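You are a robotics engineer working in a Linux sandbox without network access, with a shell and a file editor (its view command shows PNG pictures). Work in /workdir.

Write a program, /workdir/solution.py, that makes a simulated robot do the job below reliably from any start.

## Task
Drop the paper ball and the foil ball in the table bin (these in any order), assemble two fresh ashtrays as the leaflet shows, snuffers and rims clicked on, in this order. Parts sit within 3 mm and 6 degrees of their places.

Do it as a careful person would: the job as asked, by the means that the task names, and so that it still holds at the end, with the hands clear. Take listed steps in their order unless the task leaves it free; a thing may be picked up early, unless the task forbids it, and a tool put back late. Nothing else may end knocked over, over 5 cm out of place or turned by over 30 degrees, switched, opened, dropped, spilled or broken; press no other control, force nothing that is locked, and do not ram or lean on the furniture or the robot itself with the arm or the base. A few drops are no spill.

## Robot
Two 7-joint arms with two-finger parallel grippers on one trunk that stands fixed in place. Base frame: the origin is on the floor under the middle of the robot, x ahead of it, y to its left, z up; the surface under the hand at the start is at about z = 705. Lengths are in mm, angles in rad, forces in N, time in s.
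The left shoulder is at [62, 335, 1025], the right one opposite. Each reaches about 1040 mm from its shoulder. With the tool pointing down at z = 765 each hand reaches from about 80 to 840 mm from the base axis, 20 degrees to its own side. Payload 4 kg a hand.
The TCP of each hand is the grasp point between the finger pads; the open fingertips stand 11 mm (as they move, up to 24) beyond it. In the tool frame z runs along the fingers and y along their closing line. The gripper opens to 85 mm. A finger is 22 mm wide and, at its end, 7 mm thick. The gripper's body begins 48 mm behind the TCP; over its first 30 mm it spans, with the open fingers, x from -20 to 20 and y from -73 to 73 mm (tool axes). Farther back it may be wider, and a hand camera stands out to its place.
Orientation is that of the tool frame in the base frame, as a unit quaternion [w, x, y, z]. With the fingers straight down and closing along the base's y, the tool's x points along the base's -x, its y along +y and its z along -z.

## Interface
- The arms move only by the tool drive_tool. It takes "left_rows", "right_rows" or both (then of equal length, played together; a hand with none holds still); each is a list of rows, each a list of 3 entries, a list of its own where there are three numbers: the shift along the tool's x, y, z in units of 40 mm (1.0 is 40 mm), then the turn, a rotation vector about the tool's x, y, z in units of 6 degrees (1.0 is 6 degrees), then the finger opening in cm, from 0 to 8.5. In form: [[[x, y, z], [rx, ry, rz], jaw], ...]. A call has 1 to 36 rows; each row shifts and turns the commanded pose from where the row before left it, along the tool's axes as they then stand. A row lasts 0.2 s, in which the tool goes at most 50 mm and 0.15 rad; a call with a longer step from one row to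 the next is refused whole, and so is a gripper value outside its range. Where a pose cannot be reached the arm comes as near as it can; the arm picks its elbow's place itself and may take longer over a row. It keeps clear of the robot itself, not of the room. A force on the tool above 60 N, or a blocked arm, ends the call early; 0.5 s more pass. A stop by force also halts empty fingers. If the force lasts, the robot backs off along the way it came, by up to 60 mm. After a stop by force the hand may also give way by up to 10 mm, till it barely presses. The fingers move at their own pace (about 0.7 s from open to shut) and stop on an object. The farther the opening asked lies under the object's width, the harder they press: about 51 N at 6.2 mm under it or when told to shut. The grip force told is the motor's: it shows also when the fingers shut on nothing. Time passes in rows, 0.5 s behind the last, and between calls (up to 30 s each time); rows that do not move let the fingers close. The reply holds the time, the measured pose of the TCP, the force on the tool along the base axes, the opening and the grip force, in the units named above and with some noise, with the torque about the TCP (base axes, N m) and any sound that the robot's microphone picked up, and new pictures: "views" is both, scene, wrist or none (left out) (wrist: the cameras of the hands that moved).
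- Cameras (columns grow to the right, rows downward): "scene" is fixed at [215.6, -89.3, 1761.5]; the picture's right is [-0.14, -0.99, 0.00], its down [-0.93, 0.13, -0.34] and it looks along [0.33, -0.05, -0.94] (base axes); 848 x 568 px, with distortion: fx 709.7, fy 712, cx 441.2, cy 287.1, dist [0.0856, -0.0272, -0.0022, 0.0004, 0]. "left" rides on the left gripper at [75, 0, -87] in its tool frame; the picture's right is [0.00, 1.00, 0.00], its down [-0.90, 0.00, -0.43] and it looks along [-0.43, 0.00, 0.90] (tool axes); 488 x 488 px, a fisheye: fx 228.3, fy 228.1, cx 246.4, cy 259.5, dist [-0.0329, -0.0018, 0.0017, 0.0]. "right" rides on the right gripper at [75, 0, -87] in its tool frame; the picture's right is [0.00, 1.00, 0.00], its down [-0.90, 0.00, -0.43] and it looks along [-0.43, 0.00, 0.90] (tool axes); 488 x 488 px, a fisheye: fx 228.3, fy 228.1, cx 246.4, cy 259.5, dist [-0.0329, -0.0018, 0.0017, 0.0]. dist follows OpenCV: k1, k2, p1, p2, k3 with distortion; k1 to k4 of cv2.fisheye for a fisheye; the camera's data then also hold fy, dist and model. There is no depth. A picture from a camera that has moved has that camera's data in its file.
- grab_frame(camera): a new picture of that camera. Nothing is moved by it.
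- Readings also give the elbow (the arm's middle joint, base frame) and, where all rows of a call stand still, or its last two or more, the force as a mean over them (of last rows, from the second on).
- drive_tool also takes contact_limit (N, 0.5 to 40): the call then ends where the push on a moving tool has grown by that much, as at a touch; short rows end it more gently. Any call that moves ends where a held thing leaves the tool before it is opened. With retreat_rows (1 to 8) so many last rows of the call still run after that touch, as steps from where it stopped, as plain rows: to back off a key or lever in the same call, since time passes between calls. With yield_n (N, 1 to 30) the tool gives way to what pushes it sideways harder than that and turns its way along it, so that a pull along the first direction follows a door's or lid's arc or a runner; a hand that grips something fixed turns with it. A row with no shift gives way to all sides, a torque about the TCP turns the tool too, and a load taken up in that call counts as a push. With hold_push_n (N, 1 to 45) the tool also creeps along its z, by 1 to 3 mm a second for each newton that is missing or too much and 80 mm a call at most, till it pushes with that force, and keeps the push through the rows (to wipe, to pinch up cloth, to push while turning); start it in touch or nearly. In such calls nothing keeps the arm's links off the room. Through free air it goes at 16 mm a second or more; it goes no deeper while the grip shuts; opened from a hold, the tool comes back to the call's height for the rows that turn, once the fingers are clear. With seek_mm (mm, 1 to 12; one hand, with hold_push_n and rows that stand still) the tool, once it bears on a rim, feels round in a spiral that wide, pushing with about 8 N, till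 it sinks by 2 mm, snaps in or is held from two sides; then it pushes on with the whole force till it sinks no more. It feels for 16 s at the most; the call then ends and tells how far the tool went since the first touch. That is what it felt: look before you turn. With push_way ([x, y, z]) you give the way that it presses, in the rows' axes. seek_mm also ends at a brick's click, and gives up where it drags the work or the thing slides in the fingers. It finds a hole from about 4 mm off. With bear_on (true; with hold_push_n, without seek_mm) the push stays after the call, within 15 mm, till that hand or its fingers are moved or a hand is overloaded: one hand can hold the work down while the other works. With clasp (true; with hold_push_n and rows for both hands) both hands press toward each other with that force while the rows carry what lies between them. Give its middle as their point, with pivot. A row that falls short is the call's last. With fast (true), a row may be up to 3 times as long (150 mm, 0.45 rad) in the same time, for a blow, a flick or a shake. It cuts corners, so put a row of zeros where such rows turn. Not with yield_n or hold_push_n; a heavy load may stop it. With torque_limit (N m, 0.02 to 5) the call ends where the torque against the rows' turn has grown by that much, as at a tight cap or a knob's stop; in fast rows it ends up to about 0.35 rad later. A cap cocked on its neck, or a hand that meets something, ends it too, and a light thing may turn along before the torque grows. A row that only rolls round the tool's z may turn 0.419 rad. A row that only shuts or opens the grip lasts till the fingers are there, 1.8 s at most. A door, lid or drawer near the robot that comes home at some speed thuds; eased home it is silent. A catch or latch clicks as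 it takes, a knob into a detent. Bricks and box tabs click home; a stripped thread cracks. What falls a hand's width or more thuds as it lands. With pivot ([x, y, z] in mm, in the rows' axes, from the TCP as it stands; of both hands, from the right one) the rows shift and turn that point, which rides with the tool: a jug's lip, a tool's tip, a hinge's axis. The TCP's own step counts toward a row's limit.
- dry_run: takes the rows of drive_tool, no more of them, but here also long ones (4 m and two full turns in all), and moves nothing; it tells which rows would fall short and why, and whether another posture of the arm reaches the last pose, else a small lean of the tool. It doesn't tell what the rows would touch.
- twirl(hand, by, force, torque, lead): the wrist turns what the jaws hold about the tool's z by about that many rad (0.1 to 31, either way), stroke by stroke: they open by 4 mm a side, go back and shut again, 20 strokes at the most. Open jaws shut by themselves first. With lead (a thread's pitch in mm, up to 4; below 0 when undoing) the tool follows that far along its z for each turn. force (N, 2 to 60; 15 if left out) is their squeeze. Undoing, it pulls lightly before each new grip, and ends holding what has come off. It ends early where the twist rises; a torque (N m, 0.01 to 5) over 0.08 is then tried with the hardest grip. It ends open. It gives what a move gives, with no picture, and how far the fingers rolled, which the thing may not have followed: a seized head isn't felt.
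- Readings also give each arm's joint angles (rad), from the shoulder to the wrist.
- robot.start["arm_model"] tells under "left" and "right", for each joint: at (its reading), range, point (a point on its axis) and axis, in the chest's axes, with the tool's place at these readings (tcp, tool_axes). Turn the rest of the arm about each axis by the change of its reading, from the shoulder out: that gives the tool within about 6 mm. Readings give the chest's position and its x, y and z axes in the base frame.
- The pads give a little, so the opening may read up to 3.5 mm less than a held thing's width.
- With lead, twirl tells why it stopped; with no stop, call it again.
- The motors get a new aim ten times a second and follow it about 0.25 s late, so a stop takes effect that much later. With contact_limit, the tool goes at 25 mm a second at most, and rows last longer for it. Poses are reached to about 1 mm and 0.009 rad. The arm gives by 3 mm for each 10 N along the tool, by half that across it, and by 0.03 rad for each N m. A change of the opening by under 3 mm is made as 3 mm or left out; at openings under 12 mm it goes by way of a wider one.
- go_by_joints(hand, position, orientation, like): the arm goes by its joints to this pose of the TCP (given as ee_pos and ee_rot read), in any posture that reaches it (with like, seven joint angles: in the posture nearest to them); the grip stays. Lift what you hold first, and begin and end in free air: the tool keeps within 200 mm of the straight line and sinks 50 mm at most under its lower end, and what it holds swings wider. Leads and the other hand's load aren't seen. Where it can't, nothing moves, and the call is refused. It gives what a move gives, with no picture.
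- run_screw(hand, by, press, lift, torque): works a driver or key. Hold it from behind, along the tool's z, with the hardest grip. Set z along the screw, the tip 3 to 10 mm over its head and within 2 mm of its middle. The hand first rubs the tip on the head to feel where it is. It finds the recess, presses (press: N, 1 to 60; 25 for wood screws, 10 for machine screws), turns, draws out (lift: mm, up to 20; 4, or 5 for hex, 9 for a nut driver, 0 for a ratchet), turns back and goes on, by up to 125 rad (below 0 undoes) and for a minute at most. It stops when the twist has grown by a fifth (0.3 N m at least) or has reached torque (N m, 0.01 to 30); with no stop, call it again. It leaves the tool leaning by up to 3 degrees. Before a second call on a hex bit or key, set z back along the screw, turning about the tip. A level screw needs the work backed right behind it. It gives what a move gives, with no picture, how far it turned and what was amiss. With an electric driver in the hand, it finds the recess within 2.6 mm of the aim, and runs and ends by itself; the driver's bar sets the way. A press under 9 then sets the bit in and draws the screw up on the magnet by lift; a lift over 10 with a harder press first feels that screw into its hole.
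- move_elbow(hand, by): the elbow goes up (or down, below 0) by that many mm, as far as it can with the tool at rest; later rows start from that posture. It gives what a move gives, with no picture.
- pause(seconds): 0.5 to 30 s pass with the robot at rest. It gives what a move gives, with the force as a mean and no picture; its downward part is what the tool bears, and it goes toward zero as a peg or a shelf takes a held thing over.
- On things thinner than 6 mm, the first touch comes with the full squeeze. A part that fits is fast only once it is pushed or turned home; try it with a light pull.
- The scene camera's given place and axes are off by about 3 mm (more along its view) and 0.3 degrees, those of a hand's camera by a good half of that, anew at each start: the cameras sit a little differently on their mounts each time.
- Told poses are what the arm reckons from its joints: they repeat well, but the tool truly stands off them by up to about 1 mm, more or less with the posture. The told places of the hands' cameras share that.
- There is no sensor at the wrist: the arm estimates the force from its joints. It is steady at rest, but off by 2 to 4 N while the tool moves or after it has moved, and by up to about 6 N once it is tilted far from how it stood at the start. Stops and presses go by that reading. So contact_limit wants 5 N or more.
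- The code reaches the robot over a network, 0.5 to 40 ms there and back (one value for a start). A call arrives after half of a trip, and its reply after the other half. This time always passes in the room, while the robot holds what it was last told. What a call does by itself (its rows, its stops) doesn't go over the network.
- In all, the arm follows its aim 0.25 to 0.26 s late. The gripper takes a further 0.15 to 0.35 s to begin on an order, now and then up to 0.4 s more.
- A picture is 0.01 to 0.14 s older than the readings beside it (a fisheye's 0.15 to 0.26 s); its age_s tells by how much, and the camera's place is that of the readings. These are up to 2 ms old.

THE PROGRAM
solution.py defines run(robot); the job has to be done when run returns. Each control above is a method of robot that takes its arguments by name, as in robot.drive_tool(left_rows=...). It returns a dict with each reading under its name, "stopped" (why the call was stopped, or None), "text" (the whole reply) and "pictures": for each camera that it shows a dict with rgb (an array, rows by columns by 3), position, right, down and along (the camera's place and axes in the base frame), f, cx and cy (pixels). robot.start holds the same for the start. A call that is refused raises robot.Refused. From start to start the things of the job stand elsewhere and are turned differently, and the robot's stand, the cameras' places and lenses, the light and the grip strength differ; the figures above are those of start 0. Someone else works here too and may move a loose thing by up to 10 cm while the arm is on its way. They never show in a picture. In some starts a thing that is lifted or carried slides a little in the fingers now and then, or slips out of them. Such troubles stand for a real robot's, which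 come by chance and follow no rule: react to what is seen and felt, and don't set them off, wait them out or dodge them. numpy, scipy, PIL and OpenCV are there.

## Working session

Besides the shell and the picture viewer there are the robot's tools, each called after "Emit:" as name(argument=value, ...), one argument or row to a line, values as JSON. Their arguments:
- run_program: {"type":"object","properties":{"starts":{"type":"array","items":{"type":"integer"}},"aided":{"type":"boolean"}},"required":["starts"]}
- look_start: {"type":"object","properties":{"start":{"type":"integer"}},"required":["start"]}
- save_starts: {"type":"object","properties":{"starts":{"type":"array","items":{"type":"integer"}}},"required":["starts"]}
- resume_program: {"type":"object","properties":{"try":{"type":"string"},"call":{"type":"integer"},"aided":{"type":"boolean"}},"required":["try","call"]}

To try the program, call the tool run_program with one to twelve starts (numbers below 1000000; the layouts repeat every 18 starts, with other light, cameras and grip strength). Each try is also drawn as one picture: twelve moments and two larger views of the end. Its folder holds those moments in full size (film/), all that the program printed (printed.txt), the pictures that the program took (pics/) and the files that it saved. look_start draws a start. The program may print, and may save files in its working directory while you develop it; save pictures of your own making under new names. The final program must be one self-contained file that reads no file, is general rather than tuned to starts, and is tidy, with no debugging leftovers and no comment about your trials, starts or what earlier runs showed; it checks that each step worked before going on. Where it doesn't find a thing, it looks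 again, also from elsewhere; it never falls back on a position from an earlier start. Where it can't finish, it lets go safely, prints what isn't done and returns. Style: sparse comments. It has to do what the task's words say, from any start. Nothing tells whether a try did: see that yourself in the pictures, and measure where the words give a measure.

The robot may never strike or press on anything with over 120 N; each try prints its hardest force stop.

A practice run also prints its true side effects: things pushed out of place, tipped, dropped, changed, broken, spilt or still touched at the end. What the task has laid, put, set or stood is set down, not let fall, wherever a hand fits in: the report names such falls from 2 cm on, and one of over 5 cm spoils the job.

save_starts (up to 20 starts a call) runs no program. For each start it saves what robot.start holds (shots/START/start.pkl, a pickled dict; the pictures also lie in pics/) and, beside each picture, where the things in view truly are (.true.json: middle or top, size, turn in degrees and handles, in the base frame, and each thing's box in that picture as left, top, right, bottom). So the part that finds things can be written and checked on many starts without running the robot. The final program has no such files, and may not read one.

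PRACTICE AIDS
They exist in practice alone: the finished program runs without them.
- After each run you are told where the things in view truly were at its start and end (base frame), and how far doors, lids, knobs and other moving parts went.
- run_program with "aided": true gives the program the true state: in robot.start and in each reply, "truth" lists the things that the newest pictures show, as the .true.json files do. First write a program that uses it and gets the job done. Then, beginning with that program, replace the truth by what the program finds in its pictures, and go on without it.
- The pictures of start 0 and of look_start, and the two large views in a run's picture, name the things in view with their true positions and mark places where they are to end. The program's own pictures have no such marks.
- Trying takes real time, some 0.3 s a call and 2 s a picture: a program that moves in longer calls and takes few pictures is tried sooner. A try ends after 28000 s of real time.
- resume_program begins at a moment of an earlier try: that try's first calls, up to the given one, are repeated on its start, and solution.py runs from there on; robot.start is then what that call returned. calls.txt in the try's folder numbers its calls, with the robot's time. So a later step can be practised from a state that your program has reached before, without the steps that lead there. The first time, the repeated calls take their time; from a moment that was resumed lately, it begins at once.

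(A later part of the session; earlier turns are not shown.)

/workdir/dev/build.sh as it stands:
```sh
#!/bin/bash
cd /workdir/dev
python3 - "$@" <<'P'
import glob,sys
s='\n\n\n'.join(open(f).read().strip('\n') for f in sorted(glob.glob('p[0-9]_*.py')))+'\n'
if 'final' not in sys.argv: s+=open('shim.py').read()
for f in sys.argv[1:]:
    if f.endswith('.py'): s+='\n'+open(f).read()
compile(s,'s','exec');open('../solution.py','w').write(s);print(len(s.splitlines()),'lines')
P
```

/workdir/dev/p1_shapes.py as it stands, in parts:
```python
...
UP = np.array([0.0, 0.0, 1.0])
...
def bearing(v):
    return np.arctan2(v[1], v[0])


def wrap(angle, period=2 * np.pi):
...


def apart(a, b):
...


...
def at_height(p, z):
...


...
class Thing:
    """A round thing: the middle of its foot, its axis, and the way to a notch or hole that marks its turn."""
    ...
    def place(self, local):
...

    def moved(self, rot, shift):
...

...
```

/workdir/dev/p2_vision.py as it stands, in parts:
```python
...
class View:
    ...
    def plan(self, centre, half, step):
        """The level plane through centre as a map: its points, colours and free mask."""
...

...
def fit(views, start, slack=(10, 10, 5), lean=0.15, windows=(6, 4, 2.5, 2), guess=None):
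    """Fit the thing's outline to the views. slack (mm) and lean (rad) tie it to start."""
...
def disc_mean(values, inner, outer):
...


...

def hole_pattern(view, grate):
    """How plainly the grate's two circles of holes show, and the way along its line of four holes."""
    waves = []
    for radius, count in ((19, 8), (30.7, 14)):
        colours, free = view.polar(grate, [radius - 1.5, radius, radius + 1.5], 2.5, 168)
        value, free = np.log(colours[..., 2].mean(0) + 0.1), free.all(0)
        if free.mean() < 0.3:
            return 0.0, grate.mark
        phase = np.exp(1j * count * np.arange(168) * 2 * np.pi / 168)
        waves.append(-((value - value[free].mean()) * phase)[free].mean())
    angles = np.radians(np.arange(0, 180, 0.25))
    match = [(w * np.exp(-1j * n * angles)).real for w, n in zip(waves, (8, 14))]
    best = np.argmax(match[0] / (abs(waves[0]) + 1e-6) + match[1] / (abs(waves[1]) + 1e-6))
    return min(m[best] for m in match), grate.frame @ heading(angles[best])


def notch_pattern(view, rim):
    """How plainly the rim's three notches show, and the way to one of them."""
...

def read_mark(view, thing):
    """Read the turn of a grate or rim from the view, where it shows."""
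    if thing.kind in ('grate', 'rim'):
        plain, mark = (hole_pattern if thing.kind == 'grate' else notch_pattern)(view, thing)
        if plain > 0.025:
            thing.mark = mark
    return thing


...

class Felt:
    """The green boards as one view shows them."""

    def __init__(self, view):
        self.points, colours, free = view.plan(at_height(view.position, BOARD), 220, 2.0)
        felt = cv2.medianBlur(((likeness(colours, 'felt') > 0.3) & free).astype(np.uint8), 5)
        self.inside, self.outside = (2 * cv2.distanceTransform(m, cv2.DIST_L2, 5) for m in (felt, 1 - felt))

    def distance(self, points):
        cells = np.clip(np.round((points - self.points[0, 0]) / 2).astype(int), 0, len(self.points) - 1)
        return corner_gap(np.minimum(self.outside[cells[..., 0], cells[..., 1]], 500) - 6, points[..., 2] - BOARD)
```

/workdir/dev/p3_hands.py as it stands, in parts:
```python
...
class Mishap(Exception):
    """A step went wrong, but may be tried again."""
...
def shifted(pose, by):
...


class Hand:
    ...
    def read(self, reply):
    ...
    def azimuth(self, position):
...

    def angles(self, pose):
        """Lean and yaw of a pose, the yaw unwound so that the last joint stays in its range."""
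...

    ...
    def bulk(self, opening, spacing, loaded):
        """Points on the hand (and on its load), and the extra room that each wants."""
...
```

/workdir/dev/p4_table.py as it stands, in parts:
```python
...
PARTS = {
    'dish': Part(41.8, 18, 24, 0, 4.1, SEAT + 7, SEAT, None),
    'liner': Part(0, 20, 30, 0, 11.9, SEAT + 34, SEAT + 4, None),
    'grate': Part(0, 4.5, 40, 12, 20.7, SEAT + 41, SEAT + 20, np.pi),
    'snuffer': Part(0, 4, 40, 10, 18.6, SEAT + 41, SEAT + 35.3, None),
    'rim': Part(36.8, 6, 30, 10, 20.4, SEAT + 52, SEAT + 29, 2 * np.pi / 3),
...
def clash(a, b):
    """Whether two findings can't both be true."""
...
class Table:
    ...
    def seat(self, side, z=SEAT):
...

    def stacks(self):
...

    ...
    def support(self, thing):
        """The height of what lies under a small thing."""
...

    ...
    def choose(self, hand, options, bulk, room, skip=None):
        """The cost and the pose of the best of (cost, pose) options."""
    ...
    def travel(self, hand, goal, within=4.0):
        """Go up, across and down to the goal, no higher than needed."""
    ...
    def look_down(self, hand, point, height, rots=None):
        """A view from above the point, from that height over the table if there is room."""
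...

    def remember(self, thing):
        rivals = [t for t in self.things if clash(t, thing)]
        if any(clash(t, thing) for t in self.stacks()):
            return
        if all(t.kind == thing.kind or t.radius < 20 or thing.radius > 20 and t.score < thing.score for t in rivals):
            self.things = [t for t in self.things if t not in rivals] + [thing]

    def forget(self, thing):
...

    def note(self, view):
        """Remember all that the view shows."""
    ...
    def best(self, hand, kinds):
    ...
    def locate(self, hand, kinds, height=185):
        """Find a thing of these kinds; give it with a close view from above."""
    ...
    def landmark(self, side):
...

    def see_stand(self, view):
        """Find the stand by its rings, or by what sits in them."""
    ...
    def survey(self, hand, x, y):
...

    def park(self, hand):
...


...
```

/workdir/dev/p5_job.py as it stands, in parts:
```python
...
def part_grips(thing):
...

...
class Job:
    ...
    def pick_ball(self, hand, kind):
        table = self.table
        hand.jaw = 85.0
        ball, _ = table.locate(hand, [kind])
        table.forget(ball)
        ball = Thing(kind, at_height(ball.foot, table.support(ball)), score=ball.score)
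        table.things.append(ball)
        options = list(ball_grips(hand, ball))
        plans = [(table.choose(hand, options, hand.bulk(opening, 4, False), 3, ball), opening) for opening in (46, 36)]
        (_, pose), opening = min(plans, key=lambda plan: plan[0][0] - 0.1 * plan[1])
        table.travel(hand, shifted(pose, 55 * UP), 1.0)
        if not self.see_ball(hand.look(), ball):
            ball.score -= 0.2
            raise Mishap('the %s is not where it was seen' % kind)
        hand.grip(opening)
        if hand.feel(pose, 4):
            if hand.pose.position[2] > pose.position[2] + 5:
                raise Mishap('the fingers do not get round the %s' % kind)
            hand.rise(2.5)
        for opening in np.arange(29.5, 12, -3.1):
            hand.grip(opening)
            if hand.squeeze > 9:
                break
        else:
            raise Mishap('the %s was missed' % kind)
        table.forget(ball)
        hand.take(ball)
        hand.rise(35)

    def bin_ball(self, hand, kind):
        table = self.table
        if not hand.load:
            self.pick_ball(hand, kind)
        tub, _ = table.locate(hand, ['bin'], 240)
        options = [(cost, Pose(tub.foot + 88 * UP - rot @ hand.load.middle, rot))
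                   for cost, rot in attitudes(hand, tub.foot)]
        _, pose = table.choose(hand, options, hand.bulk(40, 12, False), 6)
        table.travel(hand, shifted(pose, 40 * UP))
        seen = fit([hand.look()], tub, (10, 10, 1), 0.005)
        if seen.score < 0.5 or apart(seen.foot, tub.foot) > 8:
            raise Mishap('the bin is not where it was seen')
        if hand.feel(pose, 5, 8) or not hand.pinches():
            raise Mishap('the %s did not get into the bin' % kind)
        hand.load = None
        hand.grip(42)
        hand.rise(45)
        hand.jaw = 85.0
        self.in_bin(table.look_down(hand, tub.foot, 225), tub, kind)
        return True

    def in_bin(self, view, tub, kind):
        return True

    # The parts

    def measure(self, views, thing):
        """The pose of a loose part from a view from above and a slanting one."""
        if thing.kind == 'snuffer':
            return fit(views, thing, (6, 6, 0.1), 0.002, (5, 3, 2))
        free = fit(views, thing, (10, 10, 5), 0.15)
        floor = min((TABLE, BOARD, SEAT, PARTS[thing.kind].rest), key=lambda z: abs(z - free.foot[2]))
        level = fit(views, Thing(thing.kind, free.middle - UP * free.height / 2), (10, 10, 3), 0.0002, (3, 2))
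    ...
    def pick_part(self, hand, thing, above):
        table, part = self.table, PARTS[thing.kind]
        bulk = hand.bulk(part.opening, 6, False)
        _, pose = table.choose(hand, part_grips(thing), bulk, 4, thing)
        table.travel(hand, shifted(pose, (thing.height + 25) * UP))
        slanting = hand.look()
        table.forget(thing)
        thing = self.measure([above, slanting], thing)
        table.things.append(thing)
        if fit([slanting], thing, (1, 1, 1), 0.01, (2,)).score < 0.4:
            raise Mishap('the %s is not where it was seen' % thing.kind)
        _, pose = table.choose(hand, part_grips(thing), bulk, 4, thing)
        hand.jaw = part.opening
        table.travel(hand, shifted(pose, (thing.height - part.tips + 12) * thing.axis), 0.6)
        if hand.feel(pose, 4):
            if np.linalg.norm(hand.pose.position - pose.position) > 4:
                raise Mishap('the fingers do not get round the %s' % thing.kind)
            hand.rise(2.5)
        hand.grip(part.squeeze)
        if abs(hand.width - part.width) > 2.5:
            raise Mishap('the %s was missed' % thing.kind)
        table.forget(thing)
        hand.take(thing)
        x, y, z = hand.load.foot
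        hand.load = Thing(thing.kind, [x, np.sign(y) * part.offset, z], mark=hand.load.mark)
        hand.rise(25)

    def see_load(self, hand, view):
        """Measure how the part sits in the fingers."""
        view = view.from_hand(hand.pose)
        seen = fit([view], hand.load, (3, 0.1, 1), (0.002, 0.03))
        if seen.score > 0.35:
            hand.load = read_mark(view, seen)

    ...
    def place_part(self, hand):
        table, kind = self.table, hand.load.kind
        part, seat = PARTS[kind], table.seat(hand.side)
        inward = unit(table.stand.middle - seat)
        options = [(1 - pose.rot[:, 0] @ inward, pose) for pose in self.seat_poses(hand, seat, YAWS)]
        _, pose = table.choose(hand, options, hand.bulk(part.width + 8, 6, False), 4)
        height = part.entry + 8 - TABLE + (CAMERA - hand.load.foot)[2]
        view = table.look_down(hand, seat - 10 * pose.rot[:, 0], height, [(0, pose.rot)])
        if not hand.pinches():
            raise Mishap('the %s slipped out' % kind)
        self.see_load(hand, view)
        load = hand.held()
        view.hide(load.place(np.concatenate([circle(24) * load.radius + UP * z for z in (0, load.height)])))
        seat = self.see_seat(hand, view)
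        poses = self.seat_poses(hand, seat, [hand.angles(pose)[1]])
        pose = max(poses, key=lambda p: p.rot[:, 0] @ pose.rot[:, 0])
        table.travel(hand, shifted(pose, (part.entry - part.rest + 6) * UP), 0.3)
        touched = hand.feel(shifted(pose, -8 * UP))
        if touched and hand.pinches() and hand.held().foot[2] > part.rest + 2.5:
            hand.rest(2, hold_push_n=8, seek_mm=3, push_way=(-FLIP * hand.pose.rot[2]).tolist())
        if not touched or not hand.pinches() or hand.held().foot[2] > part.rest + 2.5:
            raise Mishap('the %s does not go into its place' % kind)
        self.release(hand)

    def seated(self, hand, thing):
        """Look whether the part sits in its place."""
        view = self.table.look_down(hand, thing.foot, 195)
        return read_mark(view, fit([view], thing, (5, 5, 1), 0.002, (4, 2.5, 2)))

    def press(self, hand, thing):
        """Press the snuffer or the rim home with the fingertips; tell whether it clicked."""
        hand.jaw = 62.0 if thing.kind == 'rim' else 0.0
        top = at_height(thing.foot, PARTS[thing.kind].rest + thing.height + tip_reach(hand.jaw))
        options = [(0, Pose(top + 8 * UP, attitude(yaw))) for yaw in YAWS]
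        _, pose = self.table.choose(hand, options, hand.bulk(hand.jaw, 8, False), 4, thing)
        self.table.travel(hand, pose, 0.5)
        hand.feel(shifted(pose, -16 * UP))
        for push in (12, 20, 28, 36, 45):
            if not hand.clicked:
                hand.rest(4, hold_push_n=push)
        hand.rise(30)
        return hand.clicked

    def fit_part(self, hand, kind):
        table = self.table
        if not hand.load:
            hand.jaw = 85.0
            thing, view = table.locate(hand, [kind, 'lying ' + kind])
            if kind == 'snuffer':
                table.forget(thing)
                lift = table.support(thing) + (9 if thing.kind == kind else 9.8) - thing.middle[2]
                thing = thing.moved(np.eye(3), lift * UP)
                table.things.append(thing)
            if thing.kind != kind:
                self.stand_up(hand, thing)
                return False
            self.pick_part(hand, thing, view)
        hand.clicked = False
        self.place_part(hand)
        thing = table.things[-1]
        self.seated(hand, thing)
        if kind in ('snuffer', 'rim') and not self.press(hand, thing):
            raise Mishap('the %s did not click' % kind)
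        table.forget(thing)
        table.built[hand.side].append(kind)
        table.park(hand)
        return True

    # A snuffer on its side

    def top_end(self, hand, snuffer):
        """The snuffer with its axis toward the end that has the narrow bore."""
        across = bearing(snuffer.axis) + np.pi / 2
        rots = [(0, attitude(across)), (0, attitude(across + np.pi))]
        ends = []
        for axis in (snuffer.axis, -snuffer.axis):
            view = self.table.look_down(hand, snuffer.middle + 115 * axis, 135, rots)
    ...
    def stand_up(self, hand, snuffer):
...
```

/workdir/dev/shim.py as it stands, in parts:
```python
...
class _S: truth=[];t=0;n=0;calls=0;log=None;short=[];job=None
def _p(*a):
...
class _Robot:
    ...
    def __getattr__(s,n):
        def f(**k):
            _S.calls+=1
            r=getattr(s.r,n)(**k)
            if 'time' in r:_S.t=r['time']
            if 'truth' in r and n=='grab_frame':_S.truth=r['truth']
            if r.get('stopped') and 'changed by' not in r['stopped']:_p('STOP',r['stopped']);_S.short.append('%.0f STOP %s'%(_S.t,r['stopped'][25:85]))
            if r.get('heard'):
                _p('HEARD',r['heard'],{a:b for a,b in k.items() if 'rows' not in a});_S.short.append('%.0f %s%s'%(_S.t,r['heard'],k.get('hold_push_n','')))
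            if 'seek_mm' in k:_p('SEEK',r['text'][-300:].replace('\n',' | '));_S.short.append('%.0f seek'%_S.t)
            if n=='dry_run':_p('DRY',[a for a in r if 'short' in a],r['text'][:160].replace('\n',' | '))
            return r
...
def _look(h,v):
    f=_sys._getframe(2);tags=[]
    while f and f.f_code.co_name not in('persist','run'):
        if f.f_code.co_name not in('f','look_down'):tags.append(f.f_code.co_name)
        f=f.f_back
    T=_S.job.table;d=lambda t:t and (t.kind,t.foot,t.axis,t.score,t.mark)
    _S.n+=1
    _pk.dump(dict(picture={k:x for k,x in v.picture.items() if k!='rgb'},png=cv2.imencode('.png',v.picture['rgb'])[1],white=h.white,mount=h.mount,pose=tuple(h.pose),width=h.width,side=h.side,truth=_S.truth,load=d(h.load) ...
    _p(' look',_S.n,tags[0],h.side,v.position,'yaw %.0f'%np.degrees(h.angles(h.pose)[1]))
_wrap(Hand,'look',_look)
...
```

View /workdir/view/b.png

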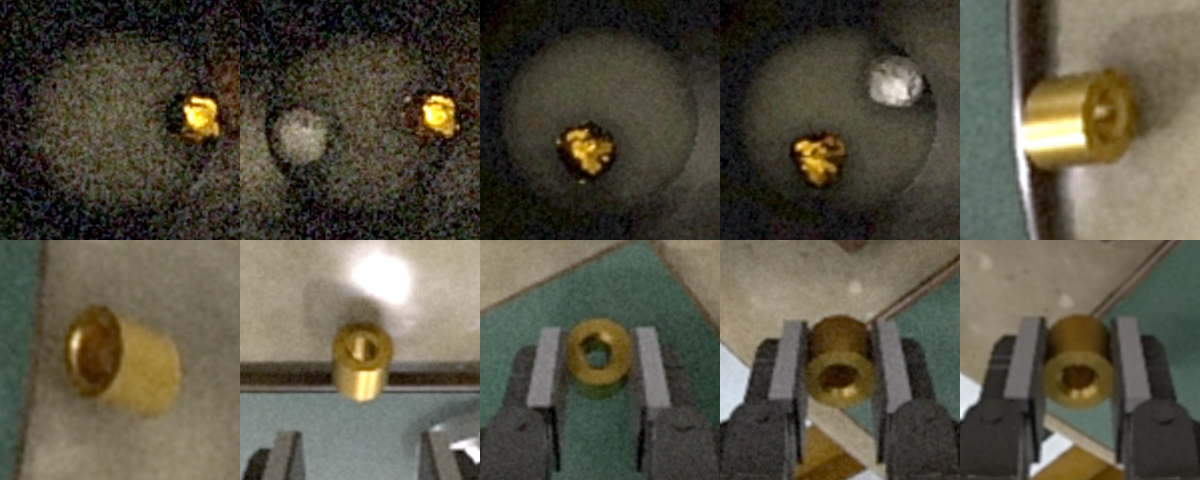

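```bash
cd /workdir/dev; cat > ed.py <<'E'
def sub(f,*pairs):
    s=open(f).read()
    for a,b in zip(pairs[::2],pairs[1::2]):
        assert s.count(a)==1,(f,s.count(a),a[:70])
        s=s.replace(a,b)
    open(f,'w').write(s)
def span(f,a,b,new):
    s=open(f).read();assert s.count(a)==1,(f,s.count(a),a);i=s.index(a);j=s.index(b,i) if b else len(s)
    open(f,'w').write(s[:i]+new+s[j:])
E
python3 - <<'E'
from ed import *
sub('p2_vision.py',"""        self.inside, self.outside =""","""        for patch in cv2.findContours(felt, cv2.RETR_EXTERNAL, cv2.CHAIN_APPROX_SIMPLE)[0]:
            if cv2.contourArea(patch) < 150:
                cv2.drawContours(felt, [patch], -1, 0, -1)
        felt = cv2.morphologyEx(felt, cv2.MORPH_CLOSE, np.ones((19, 19), np.uint8))
        self.inside, self.outside =""",
"""def hole_pattern(view, grate):""","""def hole_pattern(view, grate, near=False):""",
"""    angles = np.radians(np.arange(0, 180, 0.25))
""","""    angles = bearing(grate.mark @ grate.frame) + np.radians(np.arange(-90, 90, 0.25)) / (6 if near else 1)
""",
"""def read_mark(view, thing):
    \"\"\"Read the turn of a grate or rim from the view, where it shows.\"\"\"""","""def read_mark(view, thing, near=False):
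    \"\"\"Read the turn of a grate or rim from the view, where it shows; near: it is roughly known.\"\"\"""",
"(hole_pattern if thing.kind == 'grate' else notch_pattern)(view, thing)","hole_pattern(view, thing, near) if thing.kind == 'grate' else notch_pattern(view, thing)",
"class Felt:",'''def shows_in_bin(view, tub, kind):
    points, colours, _ = view.plan(tub.foot + 15 * UP, 60, 1.0)
    value = colours[..., 0] - colours[..., 2] if kind == 'foil ball' else colours[..., 2]
    inside = apart(points, tub.foot) < 43
    blob = disc_mean(value, 0, 9)[inside]
    return blob.max() > 1.6 * np.median(blob) + 0.012


class Felt:''')
sub('p4_table.py',"""        if any(clash(t, thing) for t in self.stacks()):
            return
""","""        known = any(t.kind == thing.kind and t.score > thing.score and apart(t.foot, thing.foot) < 12 for t in rivals)
        if known or any(clash(t, thing) for t in self.stacks()):
            return
""")
sub('p5_job.py',"hand.squeeze > 9","hand.squeeze > 6")
span('p5_job.py',"        self.in_bin(table","    # The parts","""        view = table.look_down(hand, tub.foot, 225)
        if shows_in_bin(view, tub, kind):
            return True
        table.note(view)
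        table.survey(hand, 130, -90)
        return not table.best(hand, [kind])

""")
sub('p5_job.py',"""        bulk = hand.bulk(part.opening, 6, False)
        _, pose = table.choose(hand, part_grips(thing), bulk, 4, thing)
        table.travel(hand, shifted(pose, (thing.height + 25) * UP))""","""        _, pose = table.choose(hand, part_grips(thing), hand.bulk(part.opening, 6, False), 4, thing)
        table.travel(hand, shifted(pose, (thing.height + 25) * UP))""",
"""        _, pose = table.choose(hand, part_grips(thing), bulk, 4, thing)
        hand.jaw = part.opening""","""        self.grasp(hand, thing)

    def grasp(self, hand, thing):
        table, part = self.table, PARTS[thing.kind]
        _, pose = table.choose(hand, part_grips(thing), hand.bulk(part.opening, 6, False), 4, thing)
        hand.jaw = part.opening""",
"hand.load = read_mark(view, seen)","hand.load = read_mark(view, seen, near=True)",
"        table, kind = self.table, hand.load.kind\n","        table, kind = self.table, hand.load.kind\n        hand.clicked = False\n")
span('p5_job.py',"    def seated(","    def press(",'''    def seated(self, hand, kind):
        """The part, if a view from above shows it down in its place."""
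        table, part = self.table, PARTS[kind]
        view = table.look_down(hand, table.seat(hand.side), 195)
        table.built[hand.side].append(kind)
        table.see_stand(view)
        work, z = table.landmark(hand.side)
        table.built[hand.side].pop()
        work = fit([view], Thing(work, table.seat(hand.side, z)), (10, 10, 5), 0.02)
        if work.score < 0.45 or abs(work.foot[2] - z) > 3.5:
            return None
        thing = Thing(kind, at_height(work.foot, part.rest), score=work.score)
        if kind == 'grate':
            return read_mark(view, thing) if hole_pattern(view, thing)[0] > 0.06 else None
        if kind in ('liner', 'snuffer'):
            thing = fit([view], thing, (5, 5, 5 if kind == 'liner' else 0.1), 0.02, (4, 2.5, 2))
            if thing.score < 0.5 or np.linalg.norm(thing.foot - at_height(work.foot, part.rest)) > 3.5:
                return None
        return read_mark(view, thing)

''')
span('p5_job.py',"    def fit_part(","    # A snuffer on its side",'''    def fetch_part(self, hand, kind):
        table = self.table
        thing, view = table.locate(hand, [kind, 'lying ' + kind])
        if kind == 'snuffer':
            table.forget(thing)
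            lift = table.support(thing) + (9 if thing.kind == kind else 9.8) - thing.middle[2]
            thing = thing.moved(np.eye(3), lift * UP)
            table.things.append(thing)
        if thing.kind == kind:
            self.pick_part(hand, thing, view)
        else:
            self.stand_up(hand, thing)

    def fit_part(self, hand, kind):
        table = self.table
        if hand.load:
            self.place_part(hand)
        hand.jaw = 85.0
        guess = table.best(hand, [kind])
        thing = guess and apart(guess.foot, table.seat(hand.side)) < 45 and self.seated(hand, kind)
        if not thing:
            self.fetch_part(hand, kind)
            return False
        table.forget(guess)
        table.things.append(thing)
        period = PARTS[kind].period
        if period and abs(wrap(bearing(thing.mark) - table.stand.angle, period)) > 0.065 and not hand.clicked:
            self.grasp(hand, thing)
            return False
        if kind in ('snuffer', 'rim') and not hand.clicked and not self.press(hand, thing):
            raise Mishap('the %s did not click' % kind)
        table.forget(thing)
        table.built[hand.side].append(kind)
        table.park(hand)
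        return True

''')
sub('shim.py',"'yaw %.0f'%np.degrees(h.angles(h.pose)[1]))","'yaw %.0f twist %.2f'%(np.degrees(h.angles(h.pose)[1]),h.angles(h.pose)[1]-h.azimuth(h.pose.position)),np.array(_S.last[h.side+'_joint angles']))",
"            if 'time' in r:_S.t=r['time']\n","            if 'time' in r:_S.t=r['time']\n            if 'left_elbow' in r:_S.last=r\n            if n=='drive_tool':\n                for a,b in r.items():\n                    if not a.startswith(('left_','right_','chest','stopped')) and a not in('text','pictures','truth','time','heard'):_p('EXTRA',a,b)\n")
open('shim.py','a').write('''
def _wf(name,after):
    old=globals()[name]
    def f(*a,**k):
        r=old(*a,**k);after(r,*a);return r
    globals()[name]=f
_wf('shows_in_bin',lambda r,*a:(_p('in bin',r),r or _S.short.append('not seen in bin')))
_wf('narrow_bore',lambda r,v,s:_p('narrow %.2f'%r,s.axis))
''')
E
./build.sh
```

```text
1393 lines
```

Emit:
run_program(
  starts=[20,21,22,25,29,33],
  aided=true,
)

```text
start 20: the program ran to its end; ended at 567 s after 441 calls; force stops 0; side effects: rim right is still touched; picture: runs/008_start20/film.png
truly, at the start (base frame, mm): paper ball middle [639.0, 138.0, 720.0], turned -98.0 degrees; table bin middle [629.0, -103.0, 755.0], turned -86.0 degrees; foil ball middle [591.0, 13.0, 716.0], turned -47.0 degrees; ashtray stand middle [480.0, 110.0, 716.0], turned -88.0 degrees; steel dish middle [372.0, 360.0, 730.0], turned 103.0 degrees; black liner middle [565.0, 299.0, 730.0], turned 169.0 degrees; steel grate middle [548.0, 410.0, 720.0], turned 163.0 degrees; steel dish middle [367.0, -92.0, 730.0], turned 54.0 degrees; black liner middle [508.0, -102.0, 731.0], turned -90.0 degrees; steel grate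 middle [508.0, -234.0, 720.0], turned -90.0 degrees; brass snuffer middle [390.0, 228.0, 714.0], turned 175.0 degrees; notched rim middle [424.0, 483.0, 720.0], turned 169.0 degrees; brass snuffer middle [489.0, -316.0, 714.0], turned 0.0 degrees; notched rim middle [393.0, -234.0, 720.0], turned 180.0 degrees; green parts board middle [448.0, -168.0, 709.0], turned -90.0 degrees; shallow used ashtray middle [636.0, 112.0, 717.0], turned -98.0 degrees
truly, at the end (base frame, mm): table bin middle [629.0, -103.0, 755.0], turned -86.0 degrees; ashtray stand middle [480.0, 110.0, 716.0], turned -88.0 degrees; steel dish middle [478.0, 165.0, 738.0], turned 75.0 degrees; black liner middle [478.0, 164.0, 743.0], turned 130.0 degrees; steel grate middle [478.0, 164.0, 748.0], turned 91.0 degrees; steel dish middle [482.0, 55.0, 738.0], turned 72.0 degrees; black liner middle [483.0, 55.0, 743.0], turned -50.0 degrees; steel grate middle [484.0, 55.0, 748.0], turned -88.0 degrees; brass snuffer middle [478.0, 164.0, 764.0], turned 113.0 degrees; notched rim middle [424.0, 483.0, 720.0], turned 169.0 degrees; brass snuffer middle [483.0, 55.0, 764.0], turned 131.0 degrees; notched rim middle [439.0, -65.0, 827.0], turned -102.0 degrees; green parts board middle [448.0, -168.0, 709.0], turned -90.0 degrees; green parts board middle [448.0, 368.0, 709.0], turned -90.0 degrees; shallow used ashtray middle [636.0, 112.0, 717.0], turned -98.0 degrees; paper scrap middle [654.0, -287.0, 715.0], its own corners [[661.0, -267.0, 717.0], [633.0, -283.0, 709.0], [648.0, -304.0, 710.0], [671.0, -288.0, 710.0]], 100% lying open
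Stopped, as a pose is out of reach. Not done: the right rim, the left rim.
79 STOP and): the held thing left the tool; the commanded pose is no; 79 MISHAP a move was stopped; 96 STOP and): the held thing left the tool; the commanded pose is no; 352 STOP hand): the arm was blocked (upper arm on something outside);; 352 MISHAP a move was stopped; 426 snap28; 500 snap28; 522 MISHAP a pose is out of reach; 527 MISHAP a pose is out of reach; 531 MISHAP a pose is out of reach; 535 MISHAP a pose is out of reach; 540 MISHAP a pose is out of reach; 544 MISHAP a pose is out of reach; 548 MISHAP a pose is out of reach; 552 MISHAP a pose is out of reach; 556 MISHAP a pose is out of reach; 561 MISHAP a pose is out of reach; 565 MISHAP a pose is out of reach

start 21: the program ran to its end; ended at 524 s after 384 calls; force stops 0; side effects: none; picture: runs/008_start21/film.png
truly, at the start (base frame, mm): paper ball middle [575.0, -94.0, 720.0], turned -90.0 degrees; table bin middle [578.0, -280.0, 755.0], turned -85.0 degrees; foil ball middle [633.0, -186.0, 716.0], turned 102.0 degrees; ashtray stand middle [420.0, -97.0, 716.0], turned 81.0 degrees; steel dish middle [340.0, 102.0, 730.0], turned -90.0 degrees; black liner middle [509.0, 114.0, 731.0], turned 93.0 degrees; steel grate middle [453.0, 267.0, 720.0], turned -8.0 degrees; steel dish middle [313.0, -317.0, 730.0], turned -46.0 degrees; black liner middle [458.0, -302.0, 731.0], turned -90.0 degrees; steel grate middle [458.0, -434.0, 720.0], turned -90.0 degrees; brass snuffer middle [402.0, 168.0, 722.0], turned 180.0 degrees; notched rim middle [343.0, 234.0, 720.0], turned 180.0 degrees; brass snuffer middle [402.0, -368.0, 722.0], turned 180.0 degrees; notched rim middle [321.0, -479.0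, 719.0], turned -128.0 degrees; green parts board middle [398.0, 168.0, 709.0], turned -90.0 degrees; green parts board middle [398.0, -368.0, 709.0], turned -90.0 degrees
truly, at the end (base frame, mm): paper ball middle [557.0, -257.0, 718.0], turned 27.0 degrees; table bin middle [578.0, -280.0, 755.0], turned -85.0 degrees; foil ball middle [589.0, -297.0, 720.0], turned -43.0 degrees; ashtray stand middle [420.0, -97.0, 716.0], turned 81.0 degrees; steel dish middle [429.0, -42.0, 738.0], turned -120.0 degrees; black liner middle [430.0, -42.0, 743.0], turned 44.0 degrees; steel grate middle [430.0, -43.0, 748.0], turned -99.0 degrees; steel dish middle [412.0, -152.0, 738.0], turned -43.0 degrees; black liner middle [411.0, -153.0, 743.0], turned -48.0 degrees; steel grate middle [412.0, -153.0, 748.0], turned -97.0 degrees; brass snuffer middle [430.0, -42.0, 764.0], turned 141.0 degrees; notched rim middle [429.0, -42.0, 757.0], turned 139.0 degrees; brass snuffer middle [411.0, -153.0, 764.0], turned -147.0 degrees; notched rim middle [412.0, -152.0, 757.0], turned -101.0 degrees; green parts board middle [398.0, -368.0, 709.0], turned -90.0 degrees; green parts board middle [398.0, 168.0, 709.0], turned -90.0 degrees
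355 snap28; 394 snap20; 441 snap28; 442 STOP and): the held thing left the tool; the commanded pose is no; 442 MISHAP a move was stopped; 515 snap36; 516 STOP nd): the held thing left the tool; the commanded pose is now; 516 MISHAP a move was stopped

start 22: the program ran to its end; ended at 294 s after 243 calls; force stops 0; side effects: ashtray was pushed out of place; used dish was pushed out of place; table bin was pushed out of place; used dish is still touched; paper ball is still touched; picture: runs/008_start22/film.png
truly, at the start (base frame, mm): paper ball middle [744.0, 41.0, 720.0], turned -90.0 degrees; table bin middle [732.0, -162.0, 755.0], turned -91.0 degrees; foil ball middle [739.0, -30.0, 720.0], turned 25.0 degrees; ashtray stand middle [581.0, 8.0, 716.0], turned -93.0 degrees; steel dish middle [478.0, 212.0, 730.0], turned -90.0 degrees; black liner middle [624.0, 201.0, 731.0], turned -160.0 degrees; steel grate middle [648.0, 354.0, 719.0], turned -69.0 degrees; steel dish middle [490.0, -202.0, 730.0], turned -90.0 degrees; black liner middle [608.0, -202.0, 731.0], turned -90.0 degrees; steel grate middle [597.0, -390.0, 720.0], turned 85.0 degrees; brass snuffer middle [540.0, 278.0, 722.0], turned 180.0 degrees; notched rim middle [481.0, 344.0, 720.0], turned 180.0 degrees; brass snuffer middle [552.0, -268.0, 722.0], turned 180.0 degrees; notched rim middle [469.0, -372.0, 719.0], turned -180.0 degrees; green parts board middle [536.0, 278.0, 709.0], turned -90.0 degrees; green parts board middle [548.0, -268.0, 709.0], turned -90.0 degrees
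truly, at the end (base frame, mm): paper ball middle [764.0, -319.0, 834.0], turned 93.0 degrees; table bin middle [763.0, -317.0, 755.0], turned -76.0 degrees; foil ball middle [777.0, -326.0, 720.0], turned 30.0 degrees; ashtray stand middle [581.0, 8.0, 716.0], turned -93.0 degrees; steel dish middle [478.0, 212.0, 730.0], turned -90.0 degrees; black liner middle [624.0, 201.0, 731.0], turned -160.0 degrees; steel grate middle [648.0, 354.0, 719.0], turned -69.0 degrees; steel dish middle [490.0, -202.0, 730.0], turned -90.0 degrees; black liner middle [608.0, -202.0, 731.0], turned -90.0 degrees; steel grate middle [597.0, -390.0, 720.0], turned 85.0 degrees; brass snuffer middle [540.0, 278.0, 722.0], turned 180.0 degrees; notched rim middle [481.0, 344.0, 720.0], turned 180.0 degrees; brass snuffer middle [552.0, -268.0, 722.0], turned 180.0 degrees; notched rim middle [469.0, -372.0, 719.0], turned -180.0 degrees; shallow used ashtray middle [776.0, -366.0, 821.0], turned -106.0 degrees; paper scrap middle [880.0, -285.0, 713.0], its own corners [[896.0, -270.0, 715.0], [867.0, -267.0, 712.0], [869.0, -307.0, 713.0], [892.0, -301.0, 710.0]], 99% lying open
solution.py:576: RuntimeWarning: overflow encountered in multiply
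  self.inside, self.outside = (2 * cv2.distanceTransform(m, cv2.DIST_L2, 5) for m in (felt, 1 - felt))
Stopped, as the paper ball did not get into the bin. Not done: the paper ball in the bin, the right dish, the left dish, the right liner, the left liner, the right grate, the left grate, the right snuffer, the left snuffer, the right rim, the left rim.
89 MISHAP the foil ball did not get into the bin; 169 MISHAP the paper ball was missed; 213 MISHAP the bin is not where it was seen; 221 MISHAP the bin is not where it was seen; 230 MISHAP the paper ball did not get into the bin; 237 MISHAP the bin is not where it was seen; 246 MISHAP the paper ball did not get into the bin; 254 MISHAP the paper ball did not get into the bin; 262 MISHAP the bin is not where it was seen; 269 MISHAP the bin is not where it was seen; 276 MISHAP the bin is not where it was seen; 283 MISHAP the bin is not where it was seen; 292 MISHAP the paper ball did not get into the bin

start 25: the program ran to its end; ended at 518 s after 384 calls; force stops 0; side effects: none; picture: runs/008_start25/film.png
truly, at the start (base frame, mm): paper ball middle [753.0, -66.0, 720.0], turned -90.0 degrees; table bin middle [730.0, -255.0, 755.0], turned -91.0 degrees; foil ball middle [697.0, -42.0, 716.0], turned 22.0 degrees; ashtray stand middle [570.0, -54.0, 716.0], turned -90.0 degrees; steel dish middle [490.0, 152.0, 730.0], turned -90.0 degrees; black liner middle [646.0, 134.0, 731.0], turned 19.0 degrees; steel grate middle [644.0, 273.0, 720.0], turned -87.0 degrees; steel dish middle [490.0, -252.0, 730.0], turned -90.0 degrees; black liner middle [608.0, -252.0, 731.0], turned -90.0 degrees; steel grate middle [608.0, -384.0, 720.0], turned -90.0 degrees; brass snuffer middle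 [602.0, 364.0, 714.0], turned 177.0 degrees; notched rim middle [469.0, 316.0, 719.0], turned -51.0 degrees; brass snuffer middle [552.0, -318.0, 722.0], turned 180.0 degrees; notched rim middle [465.0, -411.0, 720.0], turned -139.0 degrees; green parts board middle [548.0, 218.0, 709.0], turned -90.0 degrees; green parts board middle [548.0, -318.0, 709.0], turned -90.0 degrees
truly, at the end (base frame, mm): paper ball middle [737.0, -260.0, 721.0], turned 179.0 degrees; table bin middle [730.0, -255.0, 755.0], turned -91.0 degrees; foil ball middle [762.0, -245.0, 721.0], turned 145.0 degrees; ashtray stand middle [570.0, -54.0, 716.0], turned -90.0 degrees; steel dish middle [571.0, 1.0, 738.0], turned -130.0 degrees; black liner middle [571.0, 1.0, 743.0], turned -21.0 degrees; steel grate middle [571.0, 1.0, 748.0], turned -91.0 degrees; steel dish middle [571.0, -110.0, 738.0], turned -59.0 degrees; black liner middle [572.0, -110.0, 743.0], turned -41.0 degrees; steel grate middle [571.0, -110.0, 748.0], turned -91.0 degrees; brass snuffer middle [571.0, 1.0, 764.0], turned 40.0 degrees; notched rim middle [571.0, 1.0, 757.0], turned -92.0 degrees; brass snuffer middle [572.0, -110.0, 764.0], turned -129.0 degrees; notched rim middle [571.0, -110.0, 757.0], turned -89.0 degrees; green parts board middle [548.0, 218.0, 709.0], turned -90.0 degrees; green parts board middle [548.0, -318.0, 709.0], turned -90.0 degrees
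348 snap36; 421 snap28; 463 STOP and): the held thing left the tool; the commanded pose is no; 463 snap45; 509 snap45; 510 STOP nd): the held thing left the tool; the commanded pose is now; 510 MISHAP a move was stopped

start 29: the program ran to its end; ended at 139 s after 102 calls; force stops 0; side effects: none; picture: runs/008_start29/film.png
truly, at the start (base frame, mm): paper ball middle [676.0, 68.0, 720.0], turned -94.0 degrees; table bin middle [680.0, -143.0, 755.0], turned -95.0 degrees; foil ball middle [707.0, 12.0, 720.0], turned -109.0 degrees; ashtray stand middle [514.0, 44.0, 716.0], turned -85.0 degrees; steel dish middle [426.0, 229.0, 730.0], turned -13.0 degrees; black liner middle [590.0, 321.0, 731.0], turned 75.0 degrees; steel grate middle [558.0, 447.0, 719.0], turned 113.0 degrees; steel dish middle [440.0, -152.0, 730.0], turned -90.0 degrees; black liner middle [558.0, -152.0, 731.0], turned -90.0 degrees; steel grate middle [558.0, -284.0, 720.0], turned -90.0 degrees; brass snuffer middle [565.0, 170.0, 714.0], turned 160.0 degrees; notched rim middle [416.0, 441.0, 718.0], turned 120.0 degrees; brass snuffer middle [502.0, -218.0, 722.0], turned 180.0 degrees; notched rim middle [412.0, -293.0, 720.0], turned -116.0 degrees; green parts board middle [498.0, -218.0, 709.0], turned -90.0 degrees; paper scrap middle [704.0, -337.0, 715.0], its own corners [[711.0, -317.0, 717.0], [683.0, -333.0, 709.0], [698.0, -354.0, 710.0], [721.0, -338.0, 710.0]], 100% lying open
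truly, at the end (base frame, mm): paper ball middle [721.0, 9.0, 720.0], turned -129.0 degrees; table bin middle [680.0, -143.0, 755.0], turned -95.0 degrees; foil ball middle [834.0, 197.0, 718.0], turned 134.0 degrees; ashtray stand middle [514.0, 44.0, 716.0], turned -85.0 degrees; steel dish middle [426.0, 229.0, 730.0], turned -13.0 degrees; black liner middle [590.0, 321.0, 731.0], turned 75.0 degrees; steel grate middle [558.0, 447.0, 719.0], turned 113.0 degrees; steel dish middle [440.0, -152.0, 730.0], turned -90.0 degrees; black liner middle [558.0, -152.0, 731.0], turned -90.0 degrees; steel grate middle [558.0, -284.0, 720.0], turned -90.0 degrees; brass snuffer middle [565.0, 170.0, 714.0], turned 160.0 degrees; notched rim middle [416.0, 441.0, 718.0], turned 120.0 degrees; brass snuffer middle [502.0, -218.0, 722.0], turned 180.0 degrees; notched rim middle [412.0, -293.0, 720.0], turned -116.0 degrees; green parts board middle [498.0, -218.0, 709.0], turned -90.0 degrees; green parts board middle [498.0, 318.0, 709.0], turned -90.0 degrees
solution.py:576: RuntimeWarning: overflow encountered in multiply
  self.inside, self.outside = (2 * cv2.distanceTransform(m, cv2.DIST_L2, 5) for m in (felt, 1 - felt))
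Stopped, as the foil ball was not found. Not done: the foil ball in the bin, the paper ball in the bin, the right dish, the left dish, the right liner, the left liner, the right grate, the left grate, the right snuffer, the left snuffer, the right rim, the left rim.
82 thud; 88 MISHAP the foil ball did not get into the bin

start 33: the program ran to its end; ended at 445 s after 332 calls; force stops 0; side effects: snuffer left is still touched; picture: runs/008_start33/film.png
truly, at the start (base frame, mm): paper ball middle [559.0, 10.0, 720.0], turned -100.0 degrees; table bin middle [574.0, -200.0, 755.0], turned -93.0 degrees; foil ball middle [647.0, 20.0, 716.0], turned 167.0 degrees; ashtray stand middle [400.0, 4.0, 716.0], turned -90.0 degrees; steel dish middle [340.0, 202.0, 730.0], turned -90.0 degrees; black liner middle [458.0, 202.0, 731.0], turned -90.0 degrees; steel grate middle [505.0, 314.0, 720.0], turned 160.0 degrees; steel dish middle [336.0, -190.0, 730.0], turned -91.0 degrees; black liner middle [454.0, -191.0, 731.0], turned -91.0 degrees; steel grate middle [452.0, -323.0, 720.0], turned -91.0 degrees; brass snuffer middle [437.0, 410.0, 714.0], turned -5.0 degrees; notched rim middle [328.0, 331.0, 720.0], turned -68.0 degrees; brass snuffer middle [368.0, -273.0, 722.0], turned -140.0 degrees; notched rim middle [316.0, -386.0, 718.0], turned -3.0 degrees; paper tissue middle [625.0, 260.0, 706.0], its own corners [[709.0, 364.0, 706.0], [521.0, 345.0, 705.0], [541.0, 156.0, 706.0], [729.0, 175.0, 706.0]], 100% lying open; green parts board middle [398.0, 268.0, 709.0], turned -90.0 degrees
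truly, at the end (base frame, mm): paper ball middle [558.0, -230.0, 721.0], turned 123.0 degrees; table bin middle [574.0, -200.0, 755.0], turned -93.0 degrees; foil ball middle [602.0, -212.0, 719.0], turned 12.0 degrees; ashtray stand middle [428.0, 16.0, 716.0], turned -90.0 degrees; steel dish middle [427.0, 72.0, 738.0], turned -140.0 degrees; black liner middle [427.0, 72.0, 743.0], turned -130.0 degrees; steel grate middle [427.0, 72.0, 748.0], turned 91.0 degrees; steel dish middle [429.0, -40.0, 738.0], turned -39.0 degrees; black liner middle [430.0, -40.0, 743.0], turned -41.0 degrees; steel grate middle [430.0, -40.0, 748.0], turned -89.0 degrees; brass snuffer middle [445.0, 252.0, 799.0], turned 16.0 degrees; notched rim middle [328.0, 331.0, 720.0], turned -68.0 degrees; brass snuffer middle [430.0, -40.0, 764.0], turned -70.0 degrees; notched rim middle [316.0, -386.0, 718.0], turned -3.0 degrees; green parts board middle [398.0, 268.0, 709.0], turned -90.0 degrees; paper tissue middle [625.0, 260.0, 706.0], its own corners [[709.0, 364.0, 706.0], [521.0, 345.0, 705.0], [541.0, 156.0, 706.0], [729.0, 175.0, 706.0]], 100% lying open
   try:_run(_Robot(robot))
        ~~~~^^^^^^^^^^^^^^^
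  File "solution.py", line 1311, in run
    job.persist(*steps[0][1:])
    ~~~~~~~~~~~^^^^^^^^^^^^^^^
  File "solution.py", line 1353, in f
    r=old(self,*a,**k);after(self,r,*a);return r
  File "solution.py", line 1002, in persist
    if step(hand, *arguments):
       ~~~~^^^^^^^^^^^^^^^^^^
  File "solution.py", line 1218, in fit_part
    self.place_part(hand)
    ~~~~~~~~~~~~~~~^^^^^^
  File "solution.py", line 1146, in place_part
    part, seat = PARTS[kind], table.seat(hand.side)
                 ~~~~~^^^^^^
KeyError: 'lying snuffer'

80 STOP and): the held thing left the tool; the commanded pose is no; 80 MISHAP a move was stopped; 97 STOP and): the held thing left the tool; the commanded pose is no; 97 MISHAP a move was stopped; 115 STOP and): the held thing left the tool; the commanded pose is no; 115 MISHAP a move was stopped; 275 STOP and): it sank and bears again, or is held from two sides; th; 275 seek; 410 snap20; 442 MISHAP a pose is out of reach
```

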